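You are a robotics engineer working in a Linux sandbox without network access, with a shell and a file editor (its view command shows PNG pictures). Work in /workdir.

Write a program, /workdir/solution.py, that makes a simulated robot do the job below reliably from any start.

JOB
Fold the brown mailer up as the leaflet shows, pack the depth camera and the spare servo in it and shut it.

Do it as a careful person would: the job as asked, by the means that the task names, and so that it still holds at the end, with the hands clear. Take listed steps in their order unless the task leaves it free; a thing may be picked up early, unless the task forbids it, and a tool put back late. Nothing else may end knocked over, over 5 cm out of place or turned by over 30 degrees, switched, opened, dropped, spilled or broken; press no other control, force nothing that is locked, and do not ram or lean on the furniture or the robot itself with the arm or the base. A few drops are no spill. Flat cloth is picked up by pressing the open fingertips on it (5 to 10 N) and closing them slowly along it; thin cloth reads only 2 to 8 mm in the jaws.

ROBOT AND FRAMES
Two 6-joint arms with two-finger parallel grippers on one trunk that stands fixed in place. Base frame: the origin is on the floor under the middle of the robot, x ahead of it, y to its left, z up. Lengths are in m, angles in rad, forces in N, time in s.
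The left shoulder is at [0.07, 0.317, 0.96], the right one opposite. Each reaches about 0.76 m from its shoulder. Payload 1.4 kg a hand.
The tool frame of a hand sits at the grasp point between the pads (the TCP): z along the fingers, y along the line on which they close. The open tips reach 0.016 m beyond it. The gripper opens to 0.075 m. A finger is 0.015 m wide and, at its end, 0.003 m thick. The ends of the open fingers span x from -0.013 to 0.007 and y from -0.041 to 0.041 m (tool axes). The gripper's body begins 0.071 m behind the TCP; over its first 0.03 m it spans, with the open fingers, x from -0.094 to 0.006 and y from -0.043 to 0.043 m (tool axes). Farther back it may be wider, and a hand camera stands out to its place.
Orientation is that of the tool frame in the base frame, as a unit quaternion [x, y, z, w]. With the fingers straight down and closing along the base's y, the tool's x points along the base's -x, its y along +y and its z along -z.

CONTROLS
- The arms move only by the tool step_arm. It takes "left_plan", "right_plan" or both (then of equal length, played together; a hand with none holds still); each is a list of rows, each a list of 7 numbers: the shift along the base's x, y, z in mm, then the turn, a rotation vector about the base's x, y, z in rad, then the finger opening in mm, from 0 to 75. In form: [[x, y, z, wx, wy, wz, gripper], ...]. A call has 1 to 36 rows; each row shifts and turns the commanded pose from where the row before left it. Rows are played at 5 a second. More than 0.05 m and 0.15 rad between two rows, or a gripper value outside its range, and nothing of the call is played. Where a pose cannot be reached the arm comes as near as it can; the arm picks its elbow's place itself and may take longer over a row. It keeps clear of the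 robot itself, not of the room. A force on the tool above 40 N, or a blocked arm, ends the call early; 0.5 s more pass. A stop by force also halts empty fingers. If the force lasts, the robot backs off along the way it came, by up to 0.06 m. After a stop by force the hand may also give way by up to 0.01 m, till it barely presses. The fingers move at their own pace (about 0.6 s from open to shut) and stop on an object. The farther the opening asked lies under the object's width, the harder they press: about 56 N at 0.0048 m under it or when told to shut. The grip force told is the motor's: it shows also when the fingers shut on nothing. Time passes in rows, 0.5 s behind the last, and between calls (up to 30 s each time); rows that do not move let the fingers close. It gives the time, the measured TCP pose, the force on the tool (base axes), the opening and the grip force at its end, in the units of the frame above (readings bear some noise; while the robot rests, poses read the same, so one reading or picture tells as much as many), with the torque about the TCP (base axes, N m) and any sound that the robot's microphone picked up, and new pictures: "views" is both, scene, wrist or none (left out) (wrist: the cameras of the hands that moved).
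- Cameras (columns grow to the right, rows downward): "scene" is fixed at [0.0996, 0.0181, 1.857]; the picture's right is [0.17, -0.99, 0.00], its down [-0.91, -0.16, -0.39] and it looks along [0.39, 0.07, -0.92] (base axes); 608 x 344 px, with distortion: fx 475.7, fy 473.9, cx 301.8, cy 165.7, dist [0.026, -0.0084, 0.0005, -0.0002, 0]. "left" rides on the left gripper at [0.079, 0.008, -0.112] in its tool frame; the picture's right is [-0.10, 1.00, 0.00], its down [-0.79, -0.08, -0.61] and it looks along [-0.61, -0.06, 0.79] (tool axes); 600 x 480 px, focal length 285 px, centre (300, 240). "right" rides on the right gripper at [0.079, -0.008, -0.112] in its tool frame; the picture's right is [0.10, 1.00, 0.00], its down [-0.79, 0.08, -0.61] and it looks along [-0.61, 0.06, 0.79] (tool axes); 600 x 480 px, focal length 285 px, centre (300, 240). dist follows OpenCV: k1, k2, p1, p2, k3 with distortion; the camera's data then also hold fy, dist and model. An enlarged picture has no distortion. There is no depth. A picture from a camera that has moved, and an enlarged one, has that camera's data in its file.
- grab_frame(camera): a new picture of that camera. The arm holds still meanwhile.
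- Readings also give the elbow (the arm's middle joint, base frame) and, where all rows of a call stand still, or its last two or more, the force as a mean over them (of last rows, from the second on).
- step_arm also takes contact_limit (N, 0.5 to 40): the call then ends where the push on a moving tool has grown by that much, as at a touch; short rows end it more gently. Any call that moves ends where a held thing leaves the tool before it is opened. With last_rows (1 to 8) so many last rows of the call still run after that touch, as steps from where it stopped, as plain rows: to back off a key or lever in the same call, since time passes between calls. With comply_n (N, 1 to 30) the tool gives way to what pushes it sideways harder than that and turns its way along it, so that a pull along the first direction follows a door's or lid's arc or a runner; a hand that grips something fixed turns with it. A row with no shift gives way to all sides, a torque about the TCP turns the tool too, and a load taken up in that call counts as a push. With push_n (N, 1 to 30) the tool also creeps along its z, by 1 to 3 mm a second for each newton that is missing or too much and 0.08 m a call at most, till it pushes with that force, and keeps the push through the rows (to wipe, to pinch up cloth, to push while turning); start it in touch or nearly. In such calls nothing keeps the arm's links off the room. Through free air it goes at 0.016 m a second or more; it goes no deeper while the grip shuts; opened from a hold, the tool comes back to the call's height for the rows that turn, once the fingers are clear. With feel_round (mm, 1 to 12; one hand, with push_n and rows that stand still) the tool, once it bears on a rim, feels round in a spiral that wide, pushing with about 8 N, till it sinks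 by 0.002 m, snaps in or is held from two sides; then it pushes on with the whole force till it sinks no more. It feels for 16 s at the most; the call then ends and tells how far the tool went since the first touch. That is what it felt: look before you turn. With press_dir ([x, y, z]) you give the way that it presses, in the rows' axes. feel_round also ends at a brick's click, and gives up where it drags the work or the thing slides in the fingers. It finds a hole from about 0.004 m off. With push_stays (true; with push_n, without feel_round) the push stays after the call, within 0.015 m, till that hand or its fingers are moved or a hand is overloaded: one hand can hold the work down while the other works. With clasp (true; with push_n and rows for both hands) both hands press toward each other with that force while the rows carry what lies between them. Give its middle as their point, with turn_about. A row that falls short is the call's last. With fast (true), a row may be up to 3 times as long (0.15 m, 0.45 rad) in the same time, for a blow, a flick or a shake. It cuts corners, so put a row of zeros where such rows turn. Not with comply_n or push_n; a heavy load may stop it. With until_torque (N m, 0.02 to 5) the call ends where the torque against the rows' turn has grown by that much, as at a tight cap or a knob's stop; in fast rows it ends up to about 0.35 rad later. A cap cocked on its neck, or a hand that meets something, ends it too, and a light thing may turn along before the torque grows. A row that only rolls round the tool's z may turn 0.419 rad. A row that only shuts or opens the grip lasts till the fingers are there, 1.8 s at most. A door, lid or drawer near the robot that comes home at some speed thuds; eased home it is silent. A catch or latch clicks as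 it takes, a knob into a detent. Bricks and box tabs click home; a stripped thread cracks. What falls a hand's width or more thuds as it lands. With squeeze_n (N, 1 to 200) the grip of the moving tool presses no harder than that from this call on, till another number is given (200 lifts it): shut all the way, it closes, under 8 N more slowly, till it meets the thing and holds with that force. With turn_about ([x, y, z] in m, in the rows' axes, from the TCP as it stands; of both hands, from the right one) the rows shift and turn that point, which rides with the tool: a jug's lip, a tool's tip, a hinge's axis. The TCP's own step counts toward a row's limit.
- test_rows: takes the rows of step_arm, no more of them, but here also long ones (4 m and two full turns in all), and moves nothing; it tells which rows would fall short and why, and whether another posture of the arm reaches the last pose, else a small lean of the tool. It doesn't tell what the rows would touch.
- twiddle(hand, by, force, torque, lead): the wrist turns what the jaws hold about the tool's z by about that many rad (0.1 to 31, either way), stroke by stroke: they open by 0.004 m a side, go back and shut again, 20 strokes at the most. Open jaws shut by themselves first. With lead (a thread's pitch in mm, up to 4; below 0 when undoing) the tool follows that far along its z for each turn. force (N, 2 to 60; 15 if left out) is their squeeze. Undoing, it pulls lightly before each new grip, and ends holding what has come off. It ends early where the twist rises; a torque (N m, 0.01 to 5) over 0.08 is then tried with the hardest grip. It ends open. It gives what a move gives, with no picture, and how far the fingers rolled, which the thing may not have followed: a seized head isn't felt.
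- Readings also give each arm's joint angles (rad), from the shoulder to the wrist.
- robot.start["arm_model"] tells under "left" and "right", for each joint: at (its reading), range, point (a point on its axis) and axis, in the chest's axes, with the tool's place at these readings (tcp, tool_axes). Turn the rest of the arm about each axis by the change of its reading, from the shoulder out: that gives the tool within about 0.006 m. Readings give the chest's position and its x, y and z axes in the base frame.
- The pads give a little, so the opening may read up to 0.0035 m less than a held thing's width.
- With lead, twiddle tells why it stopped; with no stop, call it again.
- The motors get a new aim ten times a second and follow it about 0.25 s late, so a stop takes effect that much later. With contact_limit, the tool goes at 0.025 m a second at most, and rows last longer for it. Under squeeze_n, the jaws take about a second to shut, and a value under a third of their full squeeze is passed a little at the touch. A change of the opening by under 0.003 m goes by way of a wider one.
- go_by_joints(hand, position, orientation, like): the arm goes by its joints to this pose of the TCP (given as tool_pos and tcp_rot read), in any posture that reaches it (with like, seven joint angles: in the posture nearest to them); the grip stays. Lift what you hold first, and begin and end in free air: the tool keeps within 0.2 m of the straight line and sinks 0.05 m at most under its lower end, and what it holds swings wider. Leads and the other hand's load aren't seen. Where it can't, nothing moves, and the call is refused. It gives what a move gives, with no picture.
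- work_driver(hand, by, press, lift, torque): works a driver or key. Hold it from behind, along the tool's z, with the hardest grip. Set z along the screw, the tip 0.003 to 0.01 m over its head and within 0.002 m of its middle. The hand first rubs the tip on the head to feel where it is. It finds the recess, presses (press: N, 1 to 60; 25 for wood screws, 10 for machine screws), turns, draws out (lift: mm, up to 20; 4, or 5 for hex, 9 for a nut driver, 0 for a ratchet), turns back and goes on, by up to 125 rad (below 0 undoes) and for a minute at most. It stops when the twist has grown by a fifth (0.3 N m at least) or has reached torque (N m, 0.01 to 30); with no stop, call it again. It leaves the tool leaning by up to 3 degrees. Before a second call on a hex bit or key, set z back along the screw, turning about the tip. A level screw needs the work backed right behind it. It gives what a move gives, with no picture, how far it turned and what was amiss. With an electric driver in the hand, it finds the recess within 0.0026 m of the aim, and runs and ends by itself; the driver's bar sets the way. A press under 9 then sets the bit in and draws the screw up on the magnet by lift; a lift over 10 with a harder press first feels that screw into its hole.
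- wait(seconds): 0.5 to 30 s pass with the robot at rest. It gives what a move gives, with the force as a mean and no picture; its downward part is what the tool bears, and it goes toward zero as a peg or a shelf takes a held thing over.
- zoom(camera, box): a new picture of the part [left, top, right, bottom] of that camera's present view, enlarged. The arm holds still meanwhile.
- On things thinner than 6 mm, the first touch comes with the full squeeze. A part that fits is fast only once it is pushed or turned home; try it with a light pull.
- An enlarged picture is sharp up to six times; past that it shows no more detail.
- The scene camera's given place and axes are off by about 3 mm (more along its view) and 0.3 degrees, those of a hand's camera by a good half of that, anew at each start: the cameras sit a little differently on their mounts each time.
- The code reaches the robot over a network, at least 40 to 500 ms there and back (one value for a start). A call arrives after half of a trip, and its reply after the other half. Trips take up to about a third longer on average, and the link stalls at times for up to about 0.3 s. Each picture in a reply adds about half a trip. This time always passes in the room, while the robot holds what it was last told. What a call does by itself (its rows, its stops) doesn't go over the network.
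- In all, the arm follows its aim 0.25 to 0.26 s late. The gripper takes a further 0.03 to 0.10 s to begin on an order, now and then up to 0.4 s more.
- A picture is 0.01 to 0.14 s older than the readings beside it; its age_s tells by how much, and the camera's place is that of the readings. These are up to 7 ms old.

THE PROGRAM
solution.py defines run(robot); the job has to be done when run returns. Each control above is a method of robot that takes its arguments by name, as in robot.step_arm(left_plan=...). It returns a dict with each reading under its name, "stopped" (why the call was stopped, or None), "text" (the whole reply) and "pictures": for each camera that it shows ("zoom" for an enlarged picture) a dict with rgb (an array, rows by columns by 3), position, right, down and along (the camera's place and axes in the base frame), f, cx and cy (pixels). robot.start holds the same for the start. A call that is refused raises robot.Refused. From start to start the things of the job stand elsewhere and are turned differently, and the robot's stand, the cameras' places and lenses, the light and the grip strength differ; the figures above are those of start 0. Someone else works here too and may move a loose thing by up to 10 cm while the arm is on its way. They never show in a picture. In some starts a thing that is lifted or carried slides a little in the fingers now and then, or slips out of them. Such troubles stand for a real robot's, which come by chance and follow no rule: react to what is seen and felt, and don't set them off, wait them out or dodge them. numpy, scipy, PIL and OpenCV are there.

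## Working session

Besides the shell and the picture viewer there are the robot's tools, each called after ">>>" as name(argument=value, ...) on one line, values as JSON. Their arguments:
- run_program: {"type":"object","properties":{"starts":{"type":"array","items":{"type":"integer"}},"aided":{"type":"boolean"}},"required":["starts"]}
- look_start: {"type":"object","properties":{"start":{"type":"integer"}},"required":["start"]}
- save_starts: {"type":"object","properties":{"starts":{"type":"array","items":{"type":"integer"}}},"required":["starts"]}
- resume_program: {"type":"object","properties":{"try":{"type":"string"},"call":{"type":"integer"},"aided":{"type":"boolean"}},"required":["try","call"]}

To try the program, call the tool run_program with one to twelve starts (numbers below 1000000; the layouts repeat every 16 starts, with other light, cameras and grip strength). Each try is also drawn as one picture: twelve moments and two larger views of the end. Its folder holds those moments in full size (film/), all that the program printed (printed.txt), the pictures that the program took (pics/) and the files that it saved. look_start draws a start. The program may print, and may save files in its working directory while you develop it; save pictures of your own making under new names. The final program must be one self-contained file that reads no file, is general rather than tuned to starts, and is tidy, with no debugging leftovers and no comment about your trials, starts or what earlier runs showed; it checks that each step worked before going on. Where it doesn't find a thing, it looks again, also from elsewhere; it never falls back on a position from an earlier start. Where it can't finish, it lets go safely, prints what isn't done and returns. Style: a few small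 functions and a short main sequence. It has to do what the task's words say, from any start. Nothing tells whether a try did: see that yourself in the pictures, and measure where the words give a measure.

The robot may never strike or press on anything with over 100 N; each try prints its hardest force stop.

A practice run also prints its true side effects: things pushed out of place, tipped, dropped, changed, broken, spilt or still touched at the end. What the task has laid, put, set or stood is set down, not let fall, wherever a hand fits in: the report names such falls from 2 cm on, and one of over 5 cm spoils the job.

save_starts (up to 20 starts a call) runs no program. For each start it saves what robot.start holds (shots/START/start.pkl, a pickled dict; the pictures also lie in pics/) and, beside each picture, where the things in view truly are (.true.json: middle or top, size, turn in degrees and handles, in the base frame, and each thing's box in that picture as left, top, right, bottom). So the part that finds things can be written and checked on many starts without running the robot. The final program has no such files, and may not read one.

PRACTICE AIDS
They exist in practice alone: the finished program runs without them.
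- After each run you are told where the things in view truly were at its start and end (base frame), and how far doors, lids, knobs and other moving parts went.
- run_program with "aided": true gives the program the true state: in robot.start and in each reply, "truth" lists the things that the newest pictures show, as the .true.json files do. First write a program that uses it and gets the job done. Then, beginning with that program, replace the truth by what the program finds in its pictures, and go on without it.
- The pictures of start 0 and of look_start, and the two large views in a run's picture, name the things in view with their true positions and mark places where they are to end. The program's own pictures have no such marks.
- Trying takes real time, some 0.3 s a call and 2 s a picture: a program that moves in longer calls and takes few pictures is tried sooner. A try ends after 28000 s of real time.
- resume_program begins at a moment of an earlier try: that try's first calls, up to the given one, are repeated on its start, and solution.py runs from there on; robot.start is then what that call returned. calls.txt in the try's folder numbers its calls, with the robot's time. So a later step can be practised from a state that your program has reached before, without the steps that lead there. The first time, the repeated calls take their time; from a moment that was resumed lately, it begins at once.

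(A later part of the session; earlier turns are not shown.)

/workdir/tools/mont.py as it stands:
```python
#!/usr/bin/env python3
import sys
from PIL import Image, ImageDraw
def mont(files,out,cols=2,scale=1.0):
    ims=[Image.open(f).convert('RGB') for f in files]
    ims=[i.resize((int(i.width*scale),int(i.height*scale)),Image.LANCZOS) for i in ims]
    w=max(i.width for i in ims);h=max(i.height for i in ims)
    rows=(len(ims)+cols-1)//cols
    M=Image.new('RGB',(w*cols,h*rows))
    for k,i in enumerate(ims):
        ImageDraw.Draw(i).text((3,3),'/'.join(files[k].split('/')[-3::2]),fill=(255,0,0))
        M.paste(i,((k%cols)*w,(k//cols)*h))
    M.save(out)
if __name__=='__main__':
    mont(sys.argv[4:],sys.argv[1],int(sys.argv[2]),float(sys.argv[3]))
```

View /workdir/v/a.png

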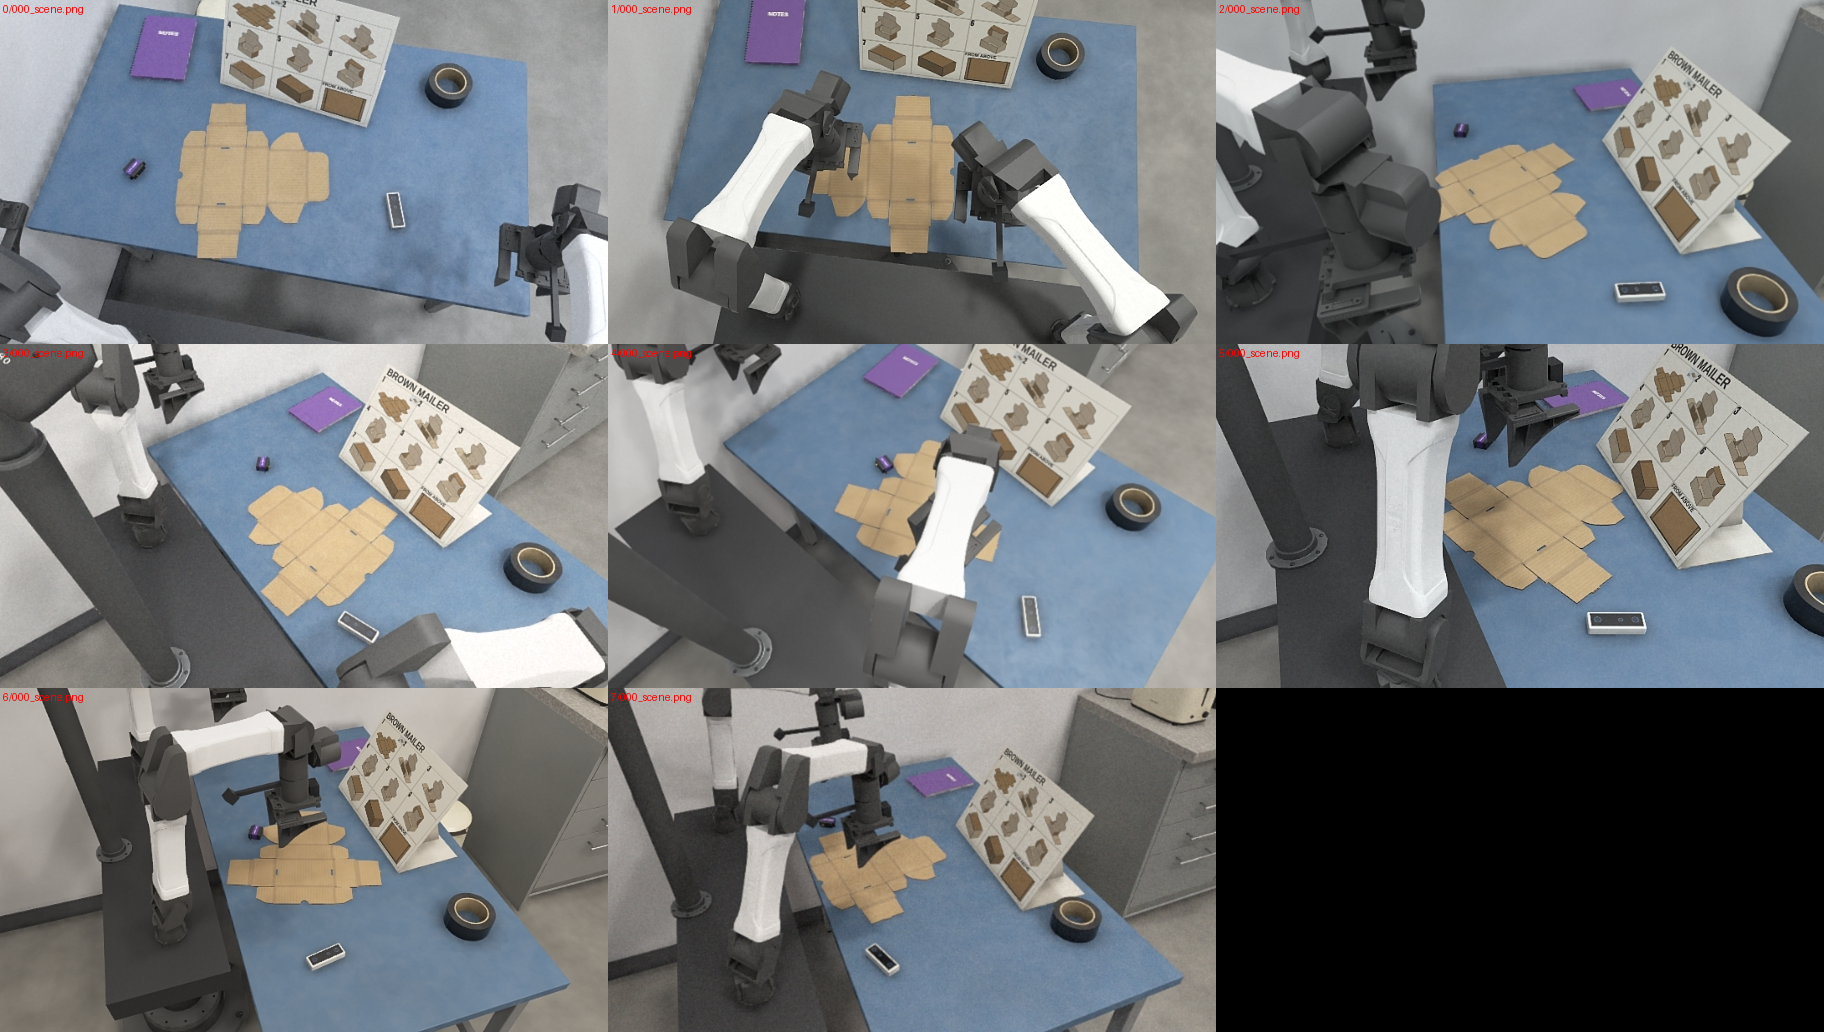

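```bash
cd /workdir; python3 - <<'EOF'
import json
for x in json.load(open('shots/1/pics/000_scene.true.json'))['things']: 
    x.pop('box'); print(x)
import importlib.metadata as m
print(sorted((d.metadata['Name'],d.version) for d in m.distributions()))
EOF
```

```text
{'name': 'brown mailer', 'centre': [0.402, 0.067, 0.741], 'size': [0.166, 0.103, 0.003], 'yaw': 5.0, 'tilt': 0, 'foot_top_z': [0.74, 0.743]}
{'name': 'depth camera', 'centre': [0.382, -0.235, 0.749], 'size': [0.09, 0.032, 0.018], 'yaw': -89.0, 'tilt': 0, 'foot_top_z': [0.74, 0.758]}Traceback (most recent call last):
  File "<stdin>", line 3, in <module>
KeyError: 'box'
```

```bash
cd /workdir; python3 - <<'EOF'
import json,numpy as np
import importlib.metadata as m
print(sorted((d.metadata['Name'],d.version) for d in m.distributions()))
acc={}
for s in (1,4,5,6,7):
    T=json.load(open(f'shots/{s}/pics/000_scene.true.json'))['things']
    c=np.array(T[0]['centre']);a=np.radians(T[0]['yaw'])
    R=np.array([[np.cos(a),-np.sin(a),0],[np.sin(a),np.cos(a),0],[0,0,1]])
    for x in T:
        if 'pivot' in x:
            acc.setdefault((x['name'][13:],tuple(x['shut_open'])),[]).append(np.r_[(np.array(x['centre'])-c)@R*1000,(np.array(x['pivot'])-c)@R*1000,np.array(x['axis'])@R,(np.array(x.get('handles',[c])[0])-c)@R*1000])
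np.set_printoptions(precision=1,suppress=True,linewidth=200)
for k,v in acc.items(): print(k,np.mean(v,0))
EOF
```

```text
[('PyOpenGL', '3.1.10'), ('absl-py', '2.2.2'), ('etils', '1.12.0'), ('fsspec', '2024.12.0'), ('glfw', '2.10.0'), ('importlib_resources', '6.4.4'), ('mujoco', '3.10.0'), ('numpy', '2.3.5'), ('opencv-python-headless', '4.12.0.88'), ('pillow', '12.3.0'), ('scipy', '1.16.1'), ('typing_extensions', '4.15.0'), ('zipp', '3.21.0')]
('left lid wing', (90.0, 0.0)) [ -95.5  161.7    0.   -73.3  160.2    0.    -0.     1.     0.  -117.7  171.4    0. ]
('lid', (90.0, 0.0)) [ -0.8 162.7   0.   -1.2 112.5   0.    1.    0.    0.    0.    0.    0. ]
('left back ear', (90.0, 0.0)) [-103.1   80.2    0.   -80.4   82.3    0.    -0.     1.     0.  -119.7   76.5    0. ]
('tuck flap', (90.0, 0.0)) [ -1.2 239.    0.   -1.4 212.9   0.    1.    0.    0.   -1.4 259.1   0. ]
('back wall', (90.0, 0.0)) [-0.4 82.1  0.  -0.2 51.5  0.   1.   0.   0.   0.   0.   0. ]
('right lid wing', (90.0, 0.0)) [ 93.6 163.5   0.   70.3 161.5   0.    0.   -1.    0.  114.6 173.7   0. ]
('left outer wall', (90.0, 0.0)) [-114.3   -0.3    0.   -83.3   -0.3    0.    -0.     1.     0.     0.     0.     0. ]
('right back ear', (90.0, 0.0)) [102.2  80.7   0.   79.8  82.8   0.   -0.   -1.    0.  118.9  76.8   0. ]
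('left wall top', (90.0, 0.0)) [-148.2   -0.4    0.  -144.4   -0.5    0.    -0.     1.     0.     0.     0.     0. ]
('left front ear', (90.0, 0.0)) [-102.5  -80.7    0.   -79.8  -83.     0.    -0.     1.     0.  -119.2  -77.1    0. ]
('left inner wall', (90.0, 0.0)) [-181.    -0.5    0.  -151.4   -0.6    0.    -0.     1.     0.  -203.6   -0.5    0. ]
('right outer wall', (90.0, 0.0)) [113.7   0.3   0.   83.4  -0.    0.    0.   -1.    0.    0.    0.    0. ]
('right front ear', (90.0, 0.0)) [102.4 -80.4   0.   80.  -82.4   0.    0.   -1.    0.  119.6 -76.7   0. ]
('front wall', (90.0, 0.0)) [  0.3 -81.9   0.   -0.2 -51.5   0.   -1.   -0.    0.    0.    0.    0. ]
('right wall top', (90.0, 0.0)) [147.6   0.2   0.  144.   -0.1   0.    0.   -1.    0.    0.    0.    0. ]
('right inner wall', (90.0, 0.0)) [180.7   0.2   0.  150.7   0.3   0.    0.   -1.    0.  203.1   0.    0. ]
```

```bash
cd /workdir; cat > tools/rect.py <<'EOF'
import json,numpy as np,cv2
def load(p):
    c=json.load(open(p+'.json'));c['rgb']=cv2.imread(p+'.png')[:,:,::-1].copy()
    for k in('position','right','down','along'):c[k]=np.array(c[k])
    return c
def proj(c,P):
    d=P-c['position'];z=d@c['along']
    return np.stack([d@c['right']/z*c['f']+c['cx'],d@c['down']/z*c.get('fy',c['f'])+c['cy']],-1)
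if __name__=='__main__':
    a=np.radians(-170.2);R=np.array([[np.cos(a),-np.sin(a),0],[np.sin(a),np.cos(a),0],[0,0,1]])
    S=3
    xs=np.arange(-230,230,1/S);ys=np.arange(280,-130,-1/S)
    X,Y=np.meshgrid(xs,ys);P=np.stack([X,Y,0*X],-1)/1000@R.T+[0.511,0.291,0.743]
    out=np.zeros(X.shape+(3,),np.uint8)
    for n in(12,15,13,14):
        c=load(f'runs/002_start0/pics/0{n}_zoom');uv=(proj(c,P)-0.5).astype(np.float32)
        im=cv2.remap(c['rgb'],uv[...,0],uv[...,1],cv2.INTER_CUBIC)
        m=(uv[...,0]>2)&(uv[...,0]<605)&(uv[...,1]>2)&(uv[...,1]<343)
        out[m]=im[m]
    cv2.imwrite('v/rect_raw.png',out[:,:,::-1])
    o=out.astype(float);m=(cv2.GaussianBlur(o[...,0]-o[...,2],(0,0),1)>12).astype(np.uint8)
    cs,_=cv2.findContours(m,cv2.RETR_LIST,cv2.CHAIN_APPROX_NONE)
    for c in cs:
        if len(c)>100:
            p=cv2.approxPolyDP(c,1.6,True)[:,0]
            print([(round(float(xs[u]),1),round(float(ys[v]),1)) for u,v in p])
EOF
python3 tools/rect.py
```

```text
[(78.0, 10.3), (80.3, 10.3), (81.3, 9.3), (81.3, -10.3), (79.7, -11.3), (77.7, -11.0), (76.7, -9.7), (77.0, 9.3)]
[(-74.3, 11.3), (-71.3, 10.3), (-71.7, -9.3), (-73.0, -10.3), (-74.7, -10.3), (-75.7, -9.3), (-75.7, 10.0)]
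[(84.0, 52.7), (85.7, 54.3), (115.3, 54.0), (116.7, 53.3), (116.0, 52.7), (108.3, 53.0), (104.7, 52.3), (93.3, 52.7), (88.0, 51.3)]
[(-230.0, 226.3), (-230.0, 164.7), (-216.3, 181.7), (-212.7, 188.0), (-213.3, 190.7), (-210.0, 192.7), (-210.3, 196.3), (-220.7, 222.3), (-225.3, 225.7)]
[(-50.0, 264.0), (-57.3, 258.7), (-61.7, 251.7), (-63.3, 239.3), (-63.0, 215.0), (-64.3, 212.7), (-68.0, 211.3), (-68.3, 206.0), (-71.7, 203.7), (-118.0, 187.7), (-119.7, 186.0), (-119.7, 157.7), (-112.0, 145.7), (-104.3, 136.0), (-93.7, 125.7), (-83.0, 119.0), (-77.0, 116.7), (-70.7, 115.7), (-69.7, 114.3), (-75.0, 113.3), (-78.0, 110.3), (-99.0, 108.7), (-123.3, 94.3), (-123.7, 59.7), (-120.3, 55.7), (-117.3, 54.7), (-117.3, 54.0), (-120.7, 53.3), (-140.3, 53.3), (-141.7, 50.0), (-144.3, 49.0), (-202.3, 47.0), (-206.0, 46.0), (-206.3, 12.0), (-209.0, 8.3), (-209.0, -6.7), (-206.3, -10.3), (-206.3, -44.0), (-174.7, -46.3), (-142.7, -47.7), (-141.7, -48.7), (-141.0, -51.7), (-121.3, -52.0), (-118.3, -52.7), (-123.7, -57.3), (-124.3, -59.0), (-124.0, -93.7), (-100.3, -107.7), (-79.0, -109.3), (-77.0, -111.3), (-9.3, -111.7), (-8.0, -110.0), (-7.3, -107.0), (-3.3, -102.7), (1.7, -101.0), (7.7, -102.7), (11.3, -106.3), (12.7, -111.0), (14.0, -112.0), (77.7, -112.3), (82.0, -112.0), (84.7, -110.0), (103.3, -109.0), (126.3, -96.3), (129.0, -94.0), (129.3, -60.0), (128.7, -58.3), (124.7, -54.7), (126.7, -53.3), (146.3, -53.3), (147.3, -52.3), (147.7, -50.0), (149.7, -49.0), (211.3, -46.7), (212.0, -45.3), (212.0, -11.7), (215.0, -8.3), (215.0, 6.3), (212.0, 10.3), (212.0, 44.0), (211.3, 44.7), (149.7, 47.7), (148.0, 48.7), (147.0, 52.0), (118.3, 52.7), (118.3, 53.7), (125.3, 53.7), (129.7, 58.3), (130.0, 93.3), (105.3, 108.0), (84.7, 109.7), (82.3, 112.7), (78.7, 112.7), (76.3, 113.7), (77.3, 115.0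), (84.7, 116.0), (91.0, 118.7), (101.0, 125.0), (111.0, 134.7), (119.7, 145.3), (127.0, 156.7), (126.7, 186.0), (84.3, 201.3), (77.0, 205.0), (76.3, 210.7), (75.3, 211.7), (72.7, 212.0), (71.3, 213.3), (71.3, 244.3), (70.0, 251.3), (65.3, 258.7), (58.0, 263.7), (46.3, 265.7), (-23.0, 266.0), (-42.7, 265.7)]
[(-230.0, 256.7), (-204.7, 251.3), (-191.7, 249.7), (-188.3, 253.3), (-188.7, 255.7), (-186.3, 258.7), (-179.3, 280.0), (-230.0, 280.0)]
```

View /workdir/v/rect_raw.png

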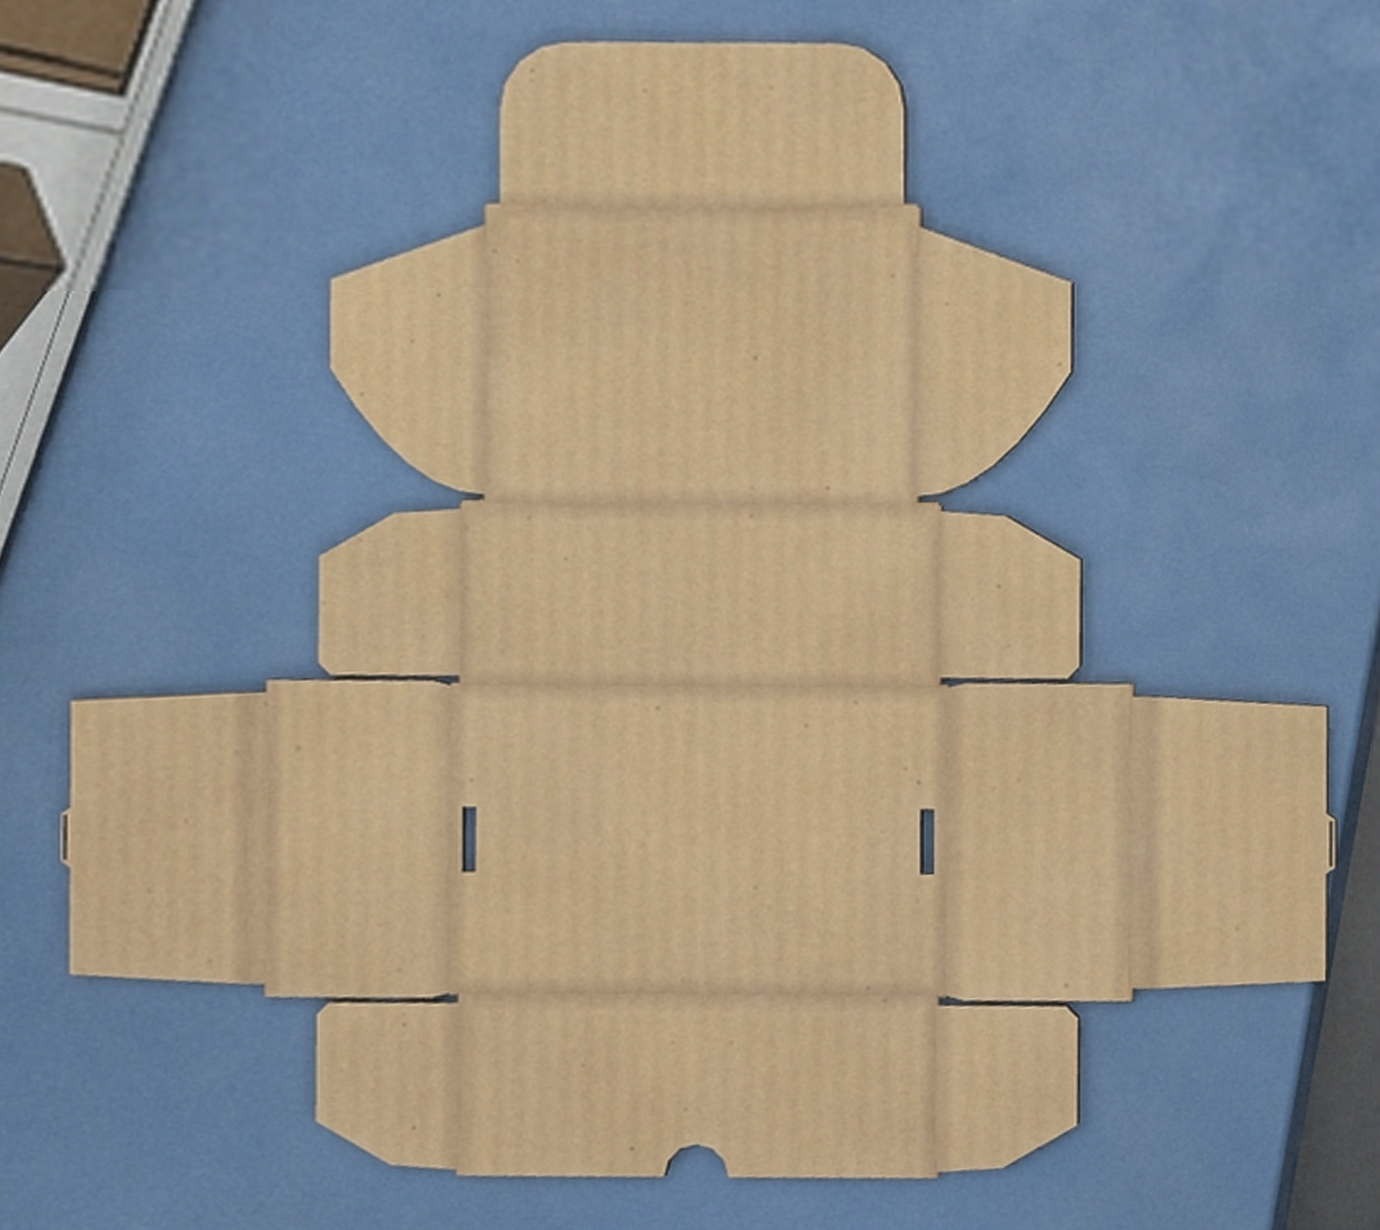

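```bash
cd /workdir; cat > solution.py <<'EOF'
import numpy as np, os, sys, time
from scipy.spatial.transform import Rotation as Rot
def run(robot):
    def sh(r,t=''):
        print(t,r['time'],r['left_tool_pos'],r['left_tcp_rot'],r['left_wrist_force'],r['left_opening'],r['stopped'])
    sh(robot.start)
    r=robot.step_arm(left_plan=[[0,0,0,0,0,0,75]]);sh(r,'zero'); print(r['text']); print(r.keys())
    r=robot.step_arm(left_plan=[[0,0,0,0,0,0,75]]);sh(r,'zero')
    for i in range(6):
        r=robot.step_arm(left_plan=[[2,0,0,0,0,0,75]]);sh(r,'x+2')
    for i in range(6):
        r=robot.step_arm(left_plan=[[-2,0,0,0,0,0,75]]);sh(r,'x-2')
    for i in range(6):
        r=robot.step_arm(left_plan=[[0,0,-2,0,0,0,75]]);sh(r,'z-2')
    for i in range(6):
        r=robot.step_arm(left_plan=[[0,0,2,0,0,0,75]]);sh(r,'z+2')
    r=robot.step_arm(left_plan=[[20,-30,-30,0,0,0,0]]*4);sh(r,'80,-120,-120')
    r=robot.wait(seconds=2);sh(r,'wait')
    r=robot.step_arm(left_plan=[[0,0,0,0,0,0,0]]);sh(r,'zero')
    r=robot.step_arm(left_plan=[[0,-15,-25,0,0,0,0]]*2,views='both');sh(r,'0,-30,-50')
    for i in range(20):
        r=robot.step_arm(left_plan=[[0,0,-2.5,0,0,0,0]]);sh(r,'z-2.5')
    print(r['text'])
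    r=robot.zoom(camera='scene',box=[240,120,360,220])
    r=robot.grab_frame(camera='right')
    r=robot.grab_frame(camera='left')
    print(r.keys())
    r=robot.step_arm(left_plan=[[0,0,25,0,0,0,0]]*2);sh(r,'up 50')
    r=robot.step_arm(left_plan=[[0,0,-5,0,0,0,0]]*12,contact_limit=4);sh(r,'contact');print(r['text'])
    r=robot.step_arm(left_plan=[[0,0,0,0,0,0,0]]);sh(r,'zero')
    r=robot.step_arm(left_plan=[[0,0,0,0,0,0,0]]*5,push_n=10,push_stays=True);sh(r,'push');print(r['text'])
    print(robot.test_rows(right_plan=[[500,0,0,0,0,0,0],[0,0,0,0,1.5,0,0]]))
EOF
```

```text
(no output)
```

>>> run_program(starts=[1], aided=true)

```text
start 1: the program ran to its end; ended at 56 s after 58 calls; force stops 0; side effects: mailer is still touched; picture: runs/003_start1/film.png
truly, at the start (base frame, m): brown mailer middle [0.402, 0.067, 0.741], turned 5.0 degrees; depth camera middle [0.382, -0.235, 0.749], turned -89.0 degrees; brown mailer inside top [0.401, 0.071, 0.743], turned 5.0 degrees; spare servo middle [0.397, 0.369, 0.75], turned 148.0 degrees; brown mailer left lid wing middle [0.293, 0.22, 0.741], turned to 0.0 degrees (shut 90.0, open 0.0); brown mailer lid middle [0.387, 0.229, 0.741], turned to -0.0 degrees (shut 90.0, open 0.0); brown mailer left back ear middle [0.292, 0.138, 0.741], turned to 0.0 degrees (shut 90.0, open 0.0); brown mailer tuck flap middle [0.38, 0.305, 0.741], turned to -0.0 degrees (shut 90.0, open 0.0); brown mailer back wall middle [0.394, 0.149, 0.741], turned to -0.0 degrees (shut 90.0, open 0.0); brown mailer right lid wing middle [0.481, 0.238, 0.741], turned to 0.0 degrees (shut 90.0, open 0.0); brown mailer left outer wall middle [0.288, 0.057, 0.741], turned to -0.0 degrees (shut 90.0, open 0.0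); brown mailer right back ear middle [0.496, 0.157, 0.741], turned to 0.0 degrees (shut 90.0, open 0.0); brown mailer left wall top middle [0.254, 0.054, 0.741], turned to -0.0 degrees (shut 90.0, open 0.0); brown mailer left front ear middle [0.307, -0.022, 0.741], turned to -0.0 degrees (shut 90.0, open 0.0); brown mailer left inner wall middle [0.222, 0.051, 0.741], turned to -0.0 degrees (shut 90.0, open 0.0); brown mailer right outer wall middle [0.515, 0.078, 0.741], turned to -0.0 degrees (shut 90.0, open 0.0)
truly, at the end (base frame, m): brown mailer middle [0.402, 0.067, 0.742], turned 5.0 degrees; depth camera middle [0.382, -0.235, 0.749], turned -89.0 degrees; brown mailer inside top [0.401, 0.071, 0.743], turned 5.0 degrees; spare servo middle [0.397, 0.369, 0.75], turned 148.0 degrees; brown mailer back wall middle [0.394, 0.149, 0.742], turned to 0.0 degrees (shut 90.0, open 0.0); brown mailer front wall middle [0.409, -0.014, 0.742], turned to 0.0 degrees (shut 90.0, open 0.0); brown mailer right outer wall middle [0.515, 0.078, 0.742], turned to 0.0 degrees (shut 90.0, open 0.0); brown mailer right back ear middle [0.496, 0.157, 0.742], turned to 0.0 degrees (shut 90.0, open 0.0); brown mailer left outer wall middle [0.288, 0.057, 0.742], turned to 0.0 degrees (shut 90.0, open 0.0); brown mailer right front ear middle [0.511, -0.003, 0.742], turned to 0.0 degrees (shut 90.0, open 0.0); brown mailer left back ear middle [0.292, 0.138, 0.742], turned to 0.0 degrees (shut 90.0, open 0.0); brown mailer left front ear middle [0.307, -0.022, 0.742], turned to 0.0 degrees (shut 90.0, open 0.0); brown mailer right wall top middle [0.549, 0.081, 0.742], turned to -0.0 degrees (shut 90.0, open 0.0); brown mailer left wall top middle [0.254, 0.054, 0.742], turned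 to -0.0 degrees (shut 90.0, open 0.0); brown mailer lid middle [0.387, 0.229, 0.742], turned to -0.0 degrees (shut 90.0, open 0.0); brown mailer right inner wall middle [0.582, 0.084, 0.742], turned to -0.0 degrees (shut 90.0, open 0.0)
truly, parts that move: brown mailer left lid wing turns from 90 (shut) to 0 (open) degrees: 0 at the start, 0 to 0 on the way, 0 at the end; brown mailer lid turns from 90 (shut) to 0 (open) degrees: -0 at the start, -0 to -0 on the way, -0 at the end; brown mailer left back ear turns from 90 (shut) to 0 (open) degrees: 0 at the start, 0 to 0 on the way, 0 at the end; brown mailer tuck flap turns from 90 (shut) to 0 (open) degrees: -0 at the start, -0 to -0 on the way, -0 at the end; brown mailer back wall turns from 90 (shut) to 0 (open) degrees: -0 at the start, -0 to -0 on the way, 0 at the end; brown mailer right lid wing turns from 90 (shut) to 0 (open) degrees: 0 at the start, 0 to 0 on the way, 0 at the end; brown mailer left outer wall turns from 90 (shut) to 0 (open) degrees: -0 at the start, -0 to -0 on the way, 0 at the end; brown mailer right back ear turns from 90 (shut) to 0 (open) degrees: 0 at the start, 0 to 0 on the way, 0 at the end
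48.0, 'tilt': 0, 'foot_top_z': [0.74, 0.76]}, {'name': 'brown mailer back wall', 'centre': [0.394, 0.149, 0.742], 'moves': 'turns', 'axis': [1.0, 0.09, 0.0], 'pivot': [0.397, 0.119, 0.741], 'now': 0.0, 'shut_open': [90.0, 0.0]}, {'name': 'brown mailer front wall', 'centre': [0.409, -0.014, 0.742], 'moves': 'turns', 'axis': [-1.0, -0.09, 0.0], 'pivot': [0.406, 0.016, 0.742], 'now': 0.0, 'shut_open': [90.0, 0.0]}, {'name': 'brown mailer right outer wall', 'centre': [0.515, 0.078, 0.742], 'moves': 'turns', 'axis': [0.09, -1.0, 0.0], 'pivot': [0.485, 0.075, 0.742], 'now': 0.0, 'shut_open': [90.0, 0.0]}, {'name': 'brown mailer right back ear', 'centre': [0.496, 0.157, 0.742], 'handles': [[0.513, 0.155, 0.742]], 'moves': 'turns', 'axis': [0.09, -1.0, 0.0], 'pivot': [0.474, 0.157, 0.742], 'now': 0.0, 'shut_open': [90.0, 0.0]}, {'name': 'brown mailer left outer wall', 'centre': [0.288, 0.057, 0.742], 'moves': 'turns', 'axis': [-0.09, 1.0, 0.0], 'pivot': [0.319, 0.06, 0.742], 'now': 0.0, 'shut_open': [90.0, 0.0]}, {'name': 'brown mailer right front ear', 'centre': [0.511, -0.003, 0.742], 'handles': [[0.528, 0.002, 0.742]], 'moves': 'turns', 'axis': [0.09, -1.0, 0.0], 'pivot': [0.489, -0.008, 0.742], 'now': 0.0, 'shut_open': [90.0, 0.0]}, {'name': 'brown mailer left back ear', 'centre': [0.292, 0.138, 0.742], 'handles': [[0.276, 0.133, 0.742]], 'moves': 'turns', 'axis': [-0.09, 1.0, 0.0], 'pivot': [0.314, 0.142, 0.742], 'now': 0.0, 'shut_open': [90.0, 0.0]}, {'name': 'brown mailer left front ear', 'centre': [0.307, -0.022, 0.742], 'handles': [[0.29, -0.02, 0.742]], 'moves': 'turns', 'axis': [-0.09, 1.0, 0.0], 'pivot': [0.33, -0.022, 0.742], 'now': 0.0, 'shut_open': [90.0, 0.0]}, {'name': 'brown mailer right wall top', 'centre': [0.549, 0.081, 0.742], 'moves': 'turns', 'axis': [0.09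, -1.0, 0.0], 'pivot': [0.545, 0.081, 0.742], 'now': -0.0, 'shut_open': [90.0, 0.0]}, {'name': 'brown mailer left wall top', 'centre': [0.254, 0.054, 0.742], 'moves': 'turns', 'axis': [-0.09, 1.0, 0.0], 'pivot': [0.258, 0.054, 0.742], 'now': -0.0, 'shut_open': [90.0, 0.0]}, {'name': 'brown mailer lid', 'centre': [0.387, 0.229, 0.742], 'moves': 'turns', 'axis': [1.0, 0.09, 0.0], 'pivot': [0.391, 0.179, 0.742], 'now': -0.0, 'shut_open': [90.0, 0.0]}, {'name': 'brown mailer right inner wall', 'centre': [0.582, 0.084, 0.742], 'handles': [[0.604, 0.086, 0.742]], 'moves': 'turns', 'axis': [0.09, -1.0, 0.0], 'pivot': [0.552, 0.081, 0.742], 'now': -0.0, 'shut_open': [90.0, 0.0]}], 'pictures': {}}
```

```bash
cd /workdir; cut -c1-400 runs/003_start1/printed.txt | grep -v '^right_\|^chest\|elbow'; ls runs/003_start1/pics; head -5 runs/003_start1/calls.txt
```

```text
 0.0 [0.3278, 0.2223, 0.9526] [0.005, 1.0, 0.001, 0.004] [-0.9, 1.0, 0.1] 0.075 None
zero 0.8 [0.3278, 0.2224, 0.9526] [0.005, 1.0, 0.001, 0.004] [1.8, -0.8, 0.5] 0.075 None
time: 0.8
left_tool_pos: [0.3278, 0.2224, 0.9526]
left_tcp_rot: [0.005, 1.0, 0.001, 0.004]
left_wrist_force: [1.8, -0.8, 0.5]
left_mean force: [-0.07, 0.2, -0.05]
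left_moment: [0.0, 0.01, 0.01]
left_opening: 0.075
left_finger_force: 0.1
left_joint angles: [0.246, 0.187, 0.0, 1.73, 1.218, 1.574, 0.237]
left joints allow a turn about the tool's z of: [2.443, -1.92]
zero 1.8 [0.3278, 0.2224, 0.9526] [0.005, 1.0, 0.001, 0.004] [0.5, -0.1, 0.5] 0.075 None
x+2 2.7 [0.3293, 0.2227, 0.9525] [0.004, 1.0, 0.001, 0.004] [-4.6, 1.0, -1.4] 0.075 None
x+2 3.6 [0.331, 0.2225, 0.9524] [0.003, 1.0, 0.001, 0.005] [-5.6, 1.2, -2.2] 0.075 None
x+2 4.6 [0.3335, 0.2222, 0.9526] [0.002, 1.0, 0.0, 0.006] [-5.3, 1.0, -1.6] 0.075 None
x+2 5.5 [0.336, 0.2217, 0.9527] [0.003, 1.0, 0.0, 0.007] [-5.6, 0.5, -2.9] 0.075 None
x+2 6.5 [0.3379, 0.2221, 0.9526] [0.002, 1.0, 0.0, 0.006] [-5.4, -0.5, -2.0] 0.075 None
x+2 7.4 [0.3401, 0.2217, 0.9525] [0.002, 1.0, 0.0, 0.007] [-5.6, -0.1, -1.8] 0.075 None
x-2 8.3 [0.3398, 0.2217, 0.9523] [0.002, 1.0, 0.0, 0.007] [2.5, -2.0, 0.5] 0.075 None
x-2 9.2 [0.3371, 0.2218, 0.9511] [0.003, 1.0, 0.001, 0.004] [5.3, -1.0, 0.4] 0.075 None
x-2 10.2 [0.3356, 0.2224, 0.9513] [0.003, 1.0, 0.001, 0.004] [5.1, -1.8, 0.7] 0.075 None
x-2 11.1 [0.333, 0.2226, 0.9519] [0.004, 1.0, 0.001, 0.003] [5.8, -1.3, 1.0] 0.075 None
x-2 12.0 [0.3305, 0.2223, 0.9519] [0.004, 1.0, 0.001, 0.003] [5.9, -0.3, 1.0] 0.075 None
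x-2 13.0 [0.3289, 0.2226, 0.952] [0.005, 1.0, 0.001, 0.003] [4.7, -0.9, 1.3] 0.075 None
z-2 13.9 [0.3269, 0.223, 0.9504] [0.005, 1.0, 0.002, 0.0] [4.8, -1.4, 0.9] 0.075 None
z-2 14.8 [0.3269, 0.2229, 0.9487] [0.005, 1.0, 0.002, 0.0] [3.4, -0.1, 1.0] 0.075 None
z-2 15.8 [0.3259, 0.2234, 0.9461] [0.005, 1.0, 0.002, -0.001] [4.3, -0.5, 2.1] 0.075 None
z-2 16.7 [0.3266, 0.2228, 0.9443] [0.005, 1.0, 0.002, 0.0] [3.5, 0.5, 1.7] 0.075 None
z-2 17.6 [0.3267, 0.2233, 0.9426] [0.004, 1.0, 0.002, 0.001] [2.1, -0.3, 0.6] 0.075 None
z-2 18.6 [0.327, 0.2227, 0.9416] [0.005, 1.0, 0.001, 0.002] [1.8, 0.1, 2.1] 0.075 None
z+2 19.5 [0.3274, 0.223, 0.9419] [0.004, 1.0, 0.001, 0.003] [-3.7, 0.4, -2.6] 0.075 None
z+2 20.4 [0.328, 0.2225, 0.9428] [0.005, 1.0, 0.001, 0.004] [-2.2, 0.4, -2.1] 0.075 None
z+2 21.4 [0.3291, 0.2223, 0.9452] [0.005, 1.0, 0.001, 0.005] [-1.5, 1.0, -2.9] 0.075 None
z+2 22.3 [0.3279, 0.2221, 0.9464] [0.005, 1.0, 0.001, 0.003] [0.2, 1.2, -3.0] 0.075 None
z+2 23.2 [0.3282, 0.2222, 0.9484] [0.005, 1.0, 0.001, 0.003] [0.2, -0.2, -2.5] 0.075 None
z+2 24.2 [0.3285, 0.2223, 0.9508] [0.005, 1.0, 0.001, 0.003] [0.6, 0.1, -1.8] 0.075 None
80,-120,-120 25.7 [0.4065, 0.1047, 0.8338] [0.011, 1.0, -0.001, 0.003] [-4.0, 2.2, 0.3] 0.0 None
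wait 28.4 [0.4081, 0.103, 0.8334] [0.007, 1.0, -0.002, 0.004] [-5.7, 1.9, 0.6] 0.0 None
zero 29.4 [0.4082, 0.1029, 0.8334] [0.007, 1.0, -0.002, 0.004] [-4.9, 2.8, -0.3] 0.0 None
0,-30,-50 30.5 [0.4044, 0.0753, 0.7844] [0.009, 1.0, 0.002, -0.002] [-5.7, 4.1, 0.4] 0.0 None
z-2.5 31.7 [0.4073, 0.0728, 0.7825] [0.007, 1.0, -0.002, 0.004] [0.6, 0.0, 2.8] 0.0 None
z-2.5 32.6 [0.4072, 0.073, 0.7795] [0.006, 1.0, -0.001, 0.003] [-2.8, 1.4, 2.5] 0.0 None
z-2.5 33.5 [0.4074, 0.0727, 0.7779] [0.007, 1.0, -0.002, 0.003] [0.3, 0.8, 2.7] 0.0 None
z-2.5 34.5 [0.4067, 0.0729, 0.7748] [0.007, 1.0, -0.001, 0.003] [-5.5, 3.1, 2.2] 0.0 None
z-2.5 35.4 [0.4071, 0.0726, 0.773] [0.007, 1.0, -0.002, 0.003] [-1.1, 2.5, 1.6] 0.0 None
z-2.5 36.3 [0.4077, 0.0725, 0.7701] [0.006, 1.0, -0.002, 0.003] [-0.8, 1.3, 2.3] 0.0 None
z-2.5 37.2 [0.4074, 0.0723, 0.7675] [0.006, 1.0, -0.002, 0.004] [-0.4, -0.3, 2.7] 0.0 None
z-2.5 38.2 [0.4072, 0.0728, 0.7651] [0.006, 1.0, -0.002, 0.003] [-0.3, 1.1, 2.9] 0.0 None
z-2.5 39.1 [0.4071, 0.0726, 0.7624] [0.006, 1.0, -0.002, 0.003] [-1.1, 1.1, 3.4] 0.0 None
z-2.5 40.0 [0.4072, 0.0726, 0.7604] [0.006, 1.0, -0.002, 0.003] [-1.1, 1.0, 2.5] 0.0 None
z-2.5 41.0 [0.4072, 0.073, 0.7589] [0.006, 1.0, -0.001, 0.002] [-1.2, 2.1, 3.6] 0.0 None
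z-2.5 41.9 [0.4069, 0.0727, 0.758] [0.006, 1.0, -0.001, 0.002] [-4.6, 3.6, 8.6] 0.0 None
z-2.5 42.9 [0.4069, 0.0731, 0.7576] [0.006, 1.0, 0.0, 0.002] [1.5, -0.4, 12.6] 0.0 None
z-2.5 43.8 [0.4065, 0.0728, 0.7574] [0.006, 1.0, 0.0, 0.001] [-1.9, 2.1, 15.6] 0.0 None
z-2.5 44.8 [0.4063, 0.0729, 0.757] [0.005, 1.0, -0.002, 0.0] [4.4, -0.6, 20.2] 0.0 None
z-2.5 45.7 [0.4061, 0.073, 0.7563] [0.005, 1.0, -0.003, -0.002] [-0.4, 1.5, 22.3] 0.0 None
z-2.5 46.6 [0.4059, 0.0731, 0.7559] [0.005, 1.0, -0.002, -0.004] [0.8, 2.5, 26.3] 0.0 None
z-2.5 47.5 [0.404, 0.074, 0.7545] [0.005, 1.0, 0.0, -0.007] [1.1, 2.8, 28.9] 0.0 None
z-2.5 48.5 [0.4036, 0.0745, 0.753] [0.005, 1.0, 0.001, -0.009] [3.1, 0.6, 29.8] 0.0 None
z-2.5 49.4 [0.4026, 0.0751, 0.751] [0.005, 1.0, 0.001, -0.011] [2.5, 1.3, 30.0] 0.0 None
time: 49.4
left_tool_pos: [0.4026, 0.0751, 0.751]
left_tcp_rot: [0.005, 1.0, 0.001, -0.011]
left_wrist_force: [2.5, 1.3, 30.0]
left_moment: [0.0, -0.11, 0.03]
left_opening: 0.0
left_finger_force: 36.0
left_joint angles: [0.524, 0.941, 0.0, 1.389, 0.833, 1.562, 0.515]
left joints allow a turn about the tool's z of: [2.618, -1.571]
dict_keys(['stopped', 'text', 'taken', 'truth', 'pictures'])
up 50 51.8 [0.4086, 0.0711, 0.7794] [0.006, 1.0, -0.005, 0.005] [-0.5, -0.1, -2.9] 0.0 None
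contact 53.1 [0.4078, 0.0725, 0.7783] [0.006, 1.0, -0.004, 0.002] [-3.0, 2.3, -0.6] 0.0 stopped in row 3 (left hand): the force on the tool changed by as much as was asked; the commanded pose now lies on the row's line, as far along as the tool got
time: 53.1
left_tool_pos: [0.4078, 0.0725, 0.7783]
left_tcp_rot: [0.006, 1.0, -0.004, 0.002]
left_wrist_force: [-3.0, 2.3, -0.6]
left_moment: [-0.03, -0.03, -0.02]
left_opening: 0.0
left_finger_force: 35.9
left_joint angles: [0.525, 0.883, 0.0, 1.374, 0.88, 1.566, 0.513]
left joints allow a turn about the tool's z of: [2.618, -1.571]
stopped in row 3 (left hand): the force on the tool changed by as much as was asked; the commanded pose now lies on the row's line, as far along as the tool got
zero 54.0 [0.4079, 0.0721, 0.7783] [0.007, 1.0, -0.002, 0.003] [-1.8, 1.9, -0.9] 0.0 None
push 55.8 [0.4073, 0.0718, 0.7614] [0.007, 1.0, -0.001, 0.003] [0.1, 0.7, 2.6] 0.0 None
time: 55.8
left_tool_pos: [0.4073, 0.0718, 0.7614]
left_tcp_rot: [0.007, 1.0, -0.001, 0.003]
left_wrist_force: [0.1, 0.7, 2.6]
left_mean force: [-1.35, 1.52, 1.56]
left_still pressing with: 10
left_moment: [-0.01, 0.06, -0.02]
left_opening: 0.0
left_finger_force: 35.7
left_joint angles: [0.529, 0.916, 0.0, 1.386, 0.834, 1.571, 0.515]
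left joints allow a turn about the tool's z of: [2.618, -1.571]
{'stopped': None, 'text': 'right hand would fall short: row 1, 2 (row 1: joint 4 at its end (1 is at the shoulder); short by 0.435 m and 0.0 rad; no clear posture reaches the last pose from here)', 'right hand would fall short': 'row 1, 2 (row 1: joint 4 at its end (1 is at the shoulder); short by 0.435 m and 0.0 rad; no clear posture reaches the last pose from here)', 'truth': [{'name': 'brown ma
000_left.json
000_left.png
000_right.json
000_right.png
000_scene.json
000_scene.png
035_left.json
035_left.png
035_scene.json
035_scene.png
059_zoom.json
059_zoom.png
060_right.json
060_right.png
061_left.json
061_left.png
1 0.8 s step_arm
2 1.8 s step_arm
3 2.7 s step_arm
4 3.6 s step_arm
5 4.6 s step_arm
```

```bash
cd /workdir; P=runs/003_start1/pics; tools/mont.py v/a.png 2 1 $P/035_left.png $P/061_left.png $P/060_right.png $P/059_zoom.png
```

```text
(no output)
```

View /workdir/v/a.png

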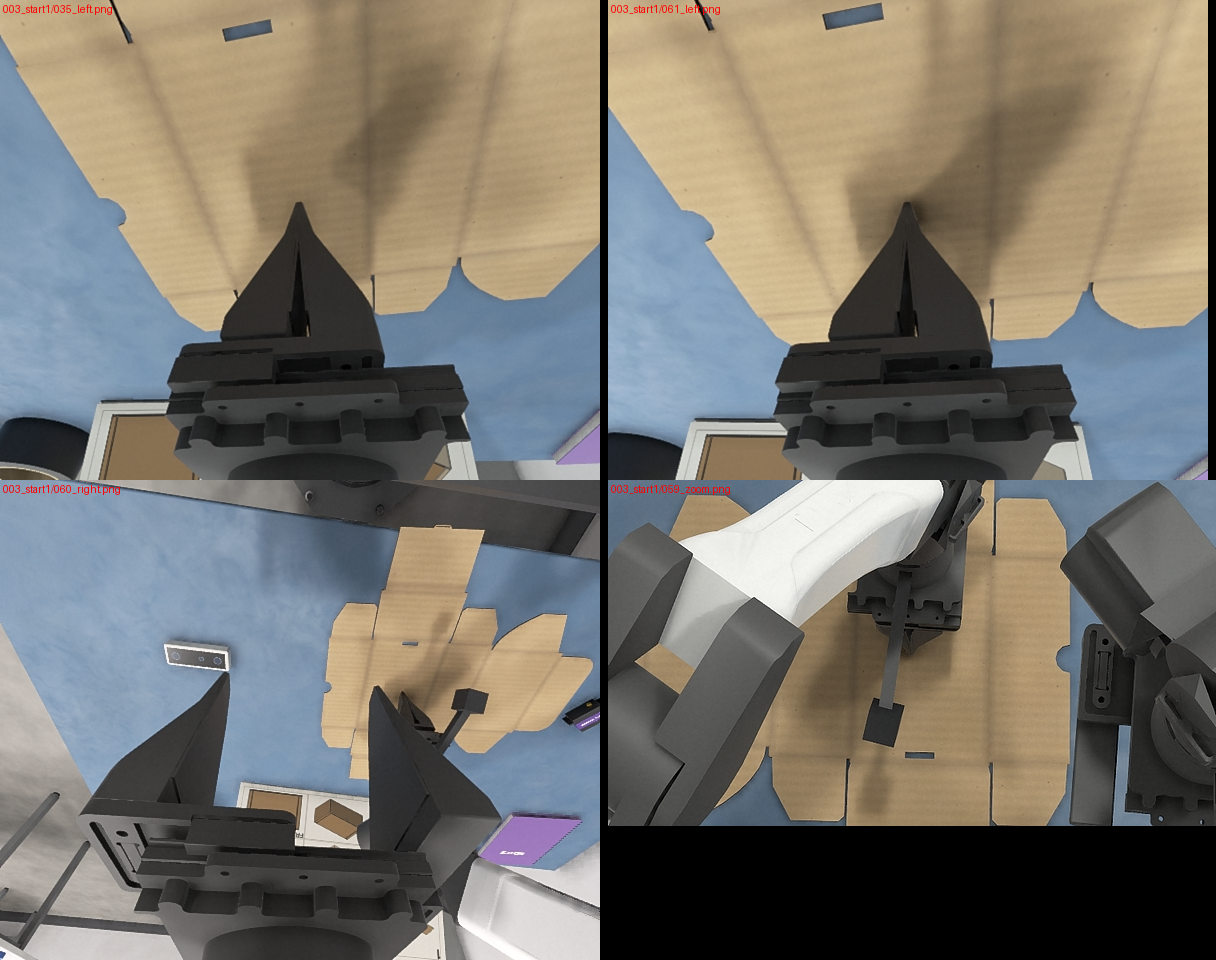

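```bash
cd /workdir; mkdir -p src; cat > src/base.py <<'EOF'
import numpy as np, cv2, pickle
from scipy.spatial.transform import Rotation as Rot
from scipy.optimize import least_squares
np.set_printoptions(precision=1,suppress=True,linewidth=200)
def unit(v):
    v=np.asarray(v,float); return v/np.linalg.norm(v)
def pose(p=(0,0,0),R=np.eye(3)):
    T=np.eye(4);T[:3,:3]=R;T[:3,3]=p;return T
def rmat(v): return cv2.Rodrigues(np.asarray(v,float))[0]
def rvec(R): return Rot.from_matrix(R[:3,:3]).as_rotvec()
def turn(axis,deg,about=(0,0,0)):
    R=rmat(unit(axis)*np.radians(deg));a=np.asarray(about,float);return pose(a-R@a,R)
inv=np.linalg.inv
def apply(T,P): return np.asarray(P,float)@T[:3,:3].T+T[:3,3]
def axes(z,x):
    z=unit(z);x=unit(np.asarray(x,float)-z*(z@np.asarray(x,float)));return np.c_[x,np.cross(z,x),z]
X,Y,Z=np.eye(3)
def blend(A,B,t): return pose(A[:3,3]*(1-t)+B[:3,3]*t,rmat(t*rvec(B[:3,:3]@A[:3,:3].T))@A[:3,:3])
J=[0,1,3,4,5,6]
class Kin:
    def __init__(s,start,h):
        m=start['arm_model'][h];c=np.array(start['chest position'])*1000
        s.at=np.array(m['at'])[J];s.rng=np.array(m['range'])[J]
        s.pt=np.array(m['point'])[J]*1000+c;s.ax=np.array([unit(a) for a in np.array(m['axis'])[J]])
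        A=np.array(m['tool_axes']);s.T0=pose(np.array(m['tcp'])*1000+c,axes(A[2],A[0]))
    def frames(s,q):
        T=np.eye(4);F=[]
        for p,a,d in zip(s.pt,s.ax,q-s.at):
            R=rmat(a*d);T=T@pose(p-R@p,R);F.append(T)
        return F
    def fk(s,q): return s.frames(q)[-1]@s.T0
    def jac(s,q):
        F=s.frames(q);T=F[-1]@s.T0
        A=np.array([f[:3,:3]@a for f,a in zip(F,s.ax)]);P=np.array([apply(f,p) for f,p in zip(F,s.pt)])
        return T,np.r_[np.cross(A,T[:3,3]-P).T,A.T],P,A
    def ik(s,T,q=None,clip=False):
        q=np.array(s.at if q is None else q,float)
        for i in range(60):
            C,Jm,_,_=s.jac(q);e=np.r_[(T[:3,3]-C[:3,3])/200,rvec(T[:3,:3]@C[:3,:3].T)]
            if np.abs(e).max()<1e-4:break
            Jm[:3]/=200
            d=np.linalg.solve(Jm.T@Jm+1e-3*np.eye(6),Jm.T@e);q+=d*min(1,0.4/np.abs(d).max())
            if clip:q=np.clip(q,*s.rng.T)
        return q,np.abs(e).max()
EOF
cat > src/bot0.py <<'EOF'
LOG=[]
def log(*a):
    with open('log.txt','a') as f: print(*a,file=f)
class Bot:
    def __init__(s,robot):
        s.robot=robot;s.r=robot.start;s.rec=[]
        s.cmd={h:s.read(h) for h in('left','right')};s.grip={h:min(75,max(0,s.r[h+'_opening']*1000)) for h in s.cmd}
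    def read(s,h): return pose(np.array(s.r[h+'_tool_pos'])*1000,Rot.from_quat(s.r[h+'_tcp_rot']).as_matrix())
    def q(s,h): return np.array(s.r[h+'_joint angles'])[J]
    def move(s,left=None,right=None,step=35,rot=0.14,hold=0,grip=None,**kw):
        ways={h:(w if isinstance(w,list) else [w]) for h,w in(('left',left),('right',right)) if w is not None}
        if grip is not None:
            for h in ways:s.grip[h]=grip
        seq={h:[] for h in ways};last={h:s.cmd[h] for h in ways}
        for i in range(max(map(len,ways.values()))):
            nx={h:w[min(i,len(w)-1)] for h,w in ways.items()}
            n=int(np.ceil(max(max(np.linalg.norm(nx[h][:3,3]-last[h][:3,3])/step,np.linalg.norm(rvec(nx[h]@inv(last[h])))/rot,1e-3) for h in ways)))
            for h in ways:seq[h]+=[blend(last[h],nx[h],(k+1)/n) for k in range(n)]
            last=nx
        for h in ways:seq[h]+=[last[h]]*hold
        N=len(seq[h]);views=kw.pop('views',None)
        for a in range(0,N,36):
            args={}
            for h in ways:
                rows=[]
                for T in seq[h][a:a+36]:
                    rows.append([*map(float,T[:3,3]-s.cmd[h][:3,3]),*map(float,rvec(T@inv(s.cmd[h]))),float(s.grip[h])]);s.cmd[h]=T
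                args[h+'_plan']=rows
            if views and a+36>=N:args['views']=views
            s.r=s.robot.step_arm(**args,**kw);s.rec.append(s.r)
            if s.r['stopped']:
                log('STOP',s.r['stopped'])
                for h in ways:s.cmd[h]=s.read(h)
                break
        ex=[l for l in s.r['text'].split('\n') if not any(k in l for k in('tool_pos','tcp_rot','force:','moment','opening','joint angles','elbow','chest','time:','joints allow'))]
        if ex:log(len(s.rec),ex)
        return s.r
    def zoom(s,cam,box):
        r=s.robot.zoom(camera=cam,box=[int(b) for b in box]);s.rec.append({**s.r,**r});return r['pictures']['zoom']
    def grab(s,cam):
        r=s.robot.grab_frame(camera=cam);s.rec.append({**s.r,**r});return r['pictures'][cam]
    def save(s): pickle.dump(s.rec,open('rec.pkl','wb'))
def proj(c,P):
    d=np.asarray(P)-c['position']*1000;z=d@c['along']
    return np.stack([d@c['right']/z*c['f']+c['cx'],d@c['down']/z*c.get('fy',c['f'])+c['cy']],-1)
def run(robot):
    b=Bot(robot)
    try: main(b)
    finally: b.save()
EOF
cat > src/e1.py <<'EOF'
def main(b):
    sc=b.r['pictures']['scene'];C=sc['position']*1000
    D=axes(-Z,-X)
    b.move(left=pose([300,500,1000],D),right=pose([300,-300,1000],D))
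    def shot():
        c=apply(b.read('right'),[-20,0,-70]);u=proj(sc,c);b.zoom('scene',[u[0]-120,u[1]-68,u[0]+120,u[1]+68])
    p=np.array([430,-30,950.]);v=unit(C-(p-[0,50,0]))
    z=unit(Y-v*(v@Y))
    for x in(v,np.cross(z,v)*-1,-v,np.cross(z,v)):
        for g in(75,0):
            b.move(right=pose(p,axes(z,x)),grip=g,hold=3);log(b.q('right'),b.read('right')[:3,3]);shot()
EOF
python3 - <<'EOF'
exec(open('src/base.py').read())
d=pickle.load(open('shots/1/start.pkl','rb'));k=Kin(d,'right')
np.set_printoptions(precision=2)
for x in(Z,-X,-Z,X):print(k.ik(pose([430,-30,950],axes(Y,x))))
print(k.fk(np.array(d['right_joint angles'])[J]),d['right_tool_pos'])
EOF
```

```text
(array([ 0.27,  0.83,  2.16, -1.42,  0.27,  3.14]), np.float64(1.5387764606440418e-05))
(array([ 0.25,  0.76,  1.98, -1.17,  0.25,  1.57]), np.float64(4.1725724645098975e-06))
(array([ 0.27,  0.52,  2.18, -1.13,  0.27, -0.  ]), np.float64(2.8739617038695543e-05))
(array([ 0.31,  0.58,  2.38, -1.39,  0.31, -1.57]), np.float64(8.937360093165685e-06))
[[  -1.     -0.01    0.01  259.76]
 [  -0.01    1.      0.    -86.54]
 [  -0.01    0.     -1.   1014.51]
 [   0.      0.      0.      1.  ]] [0.2598, -0.0864, 1.0146]
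```

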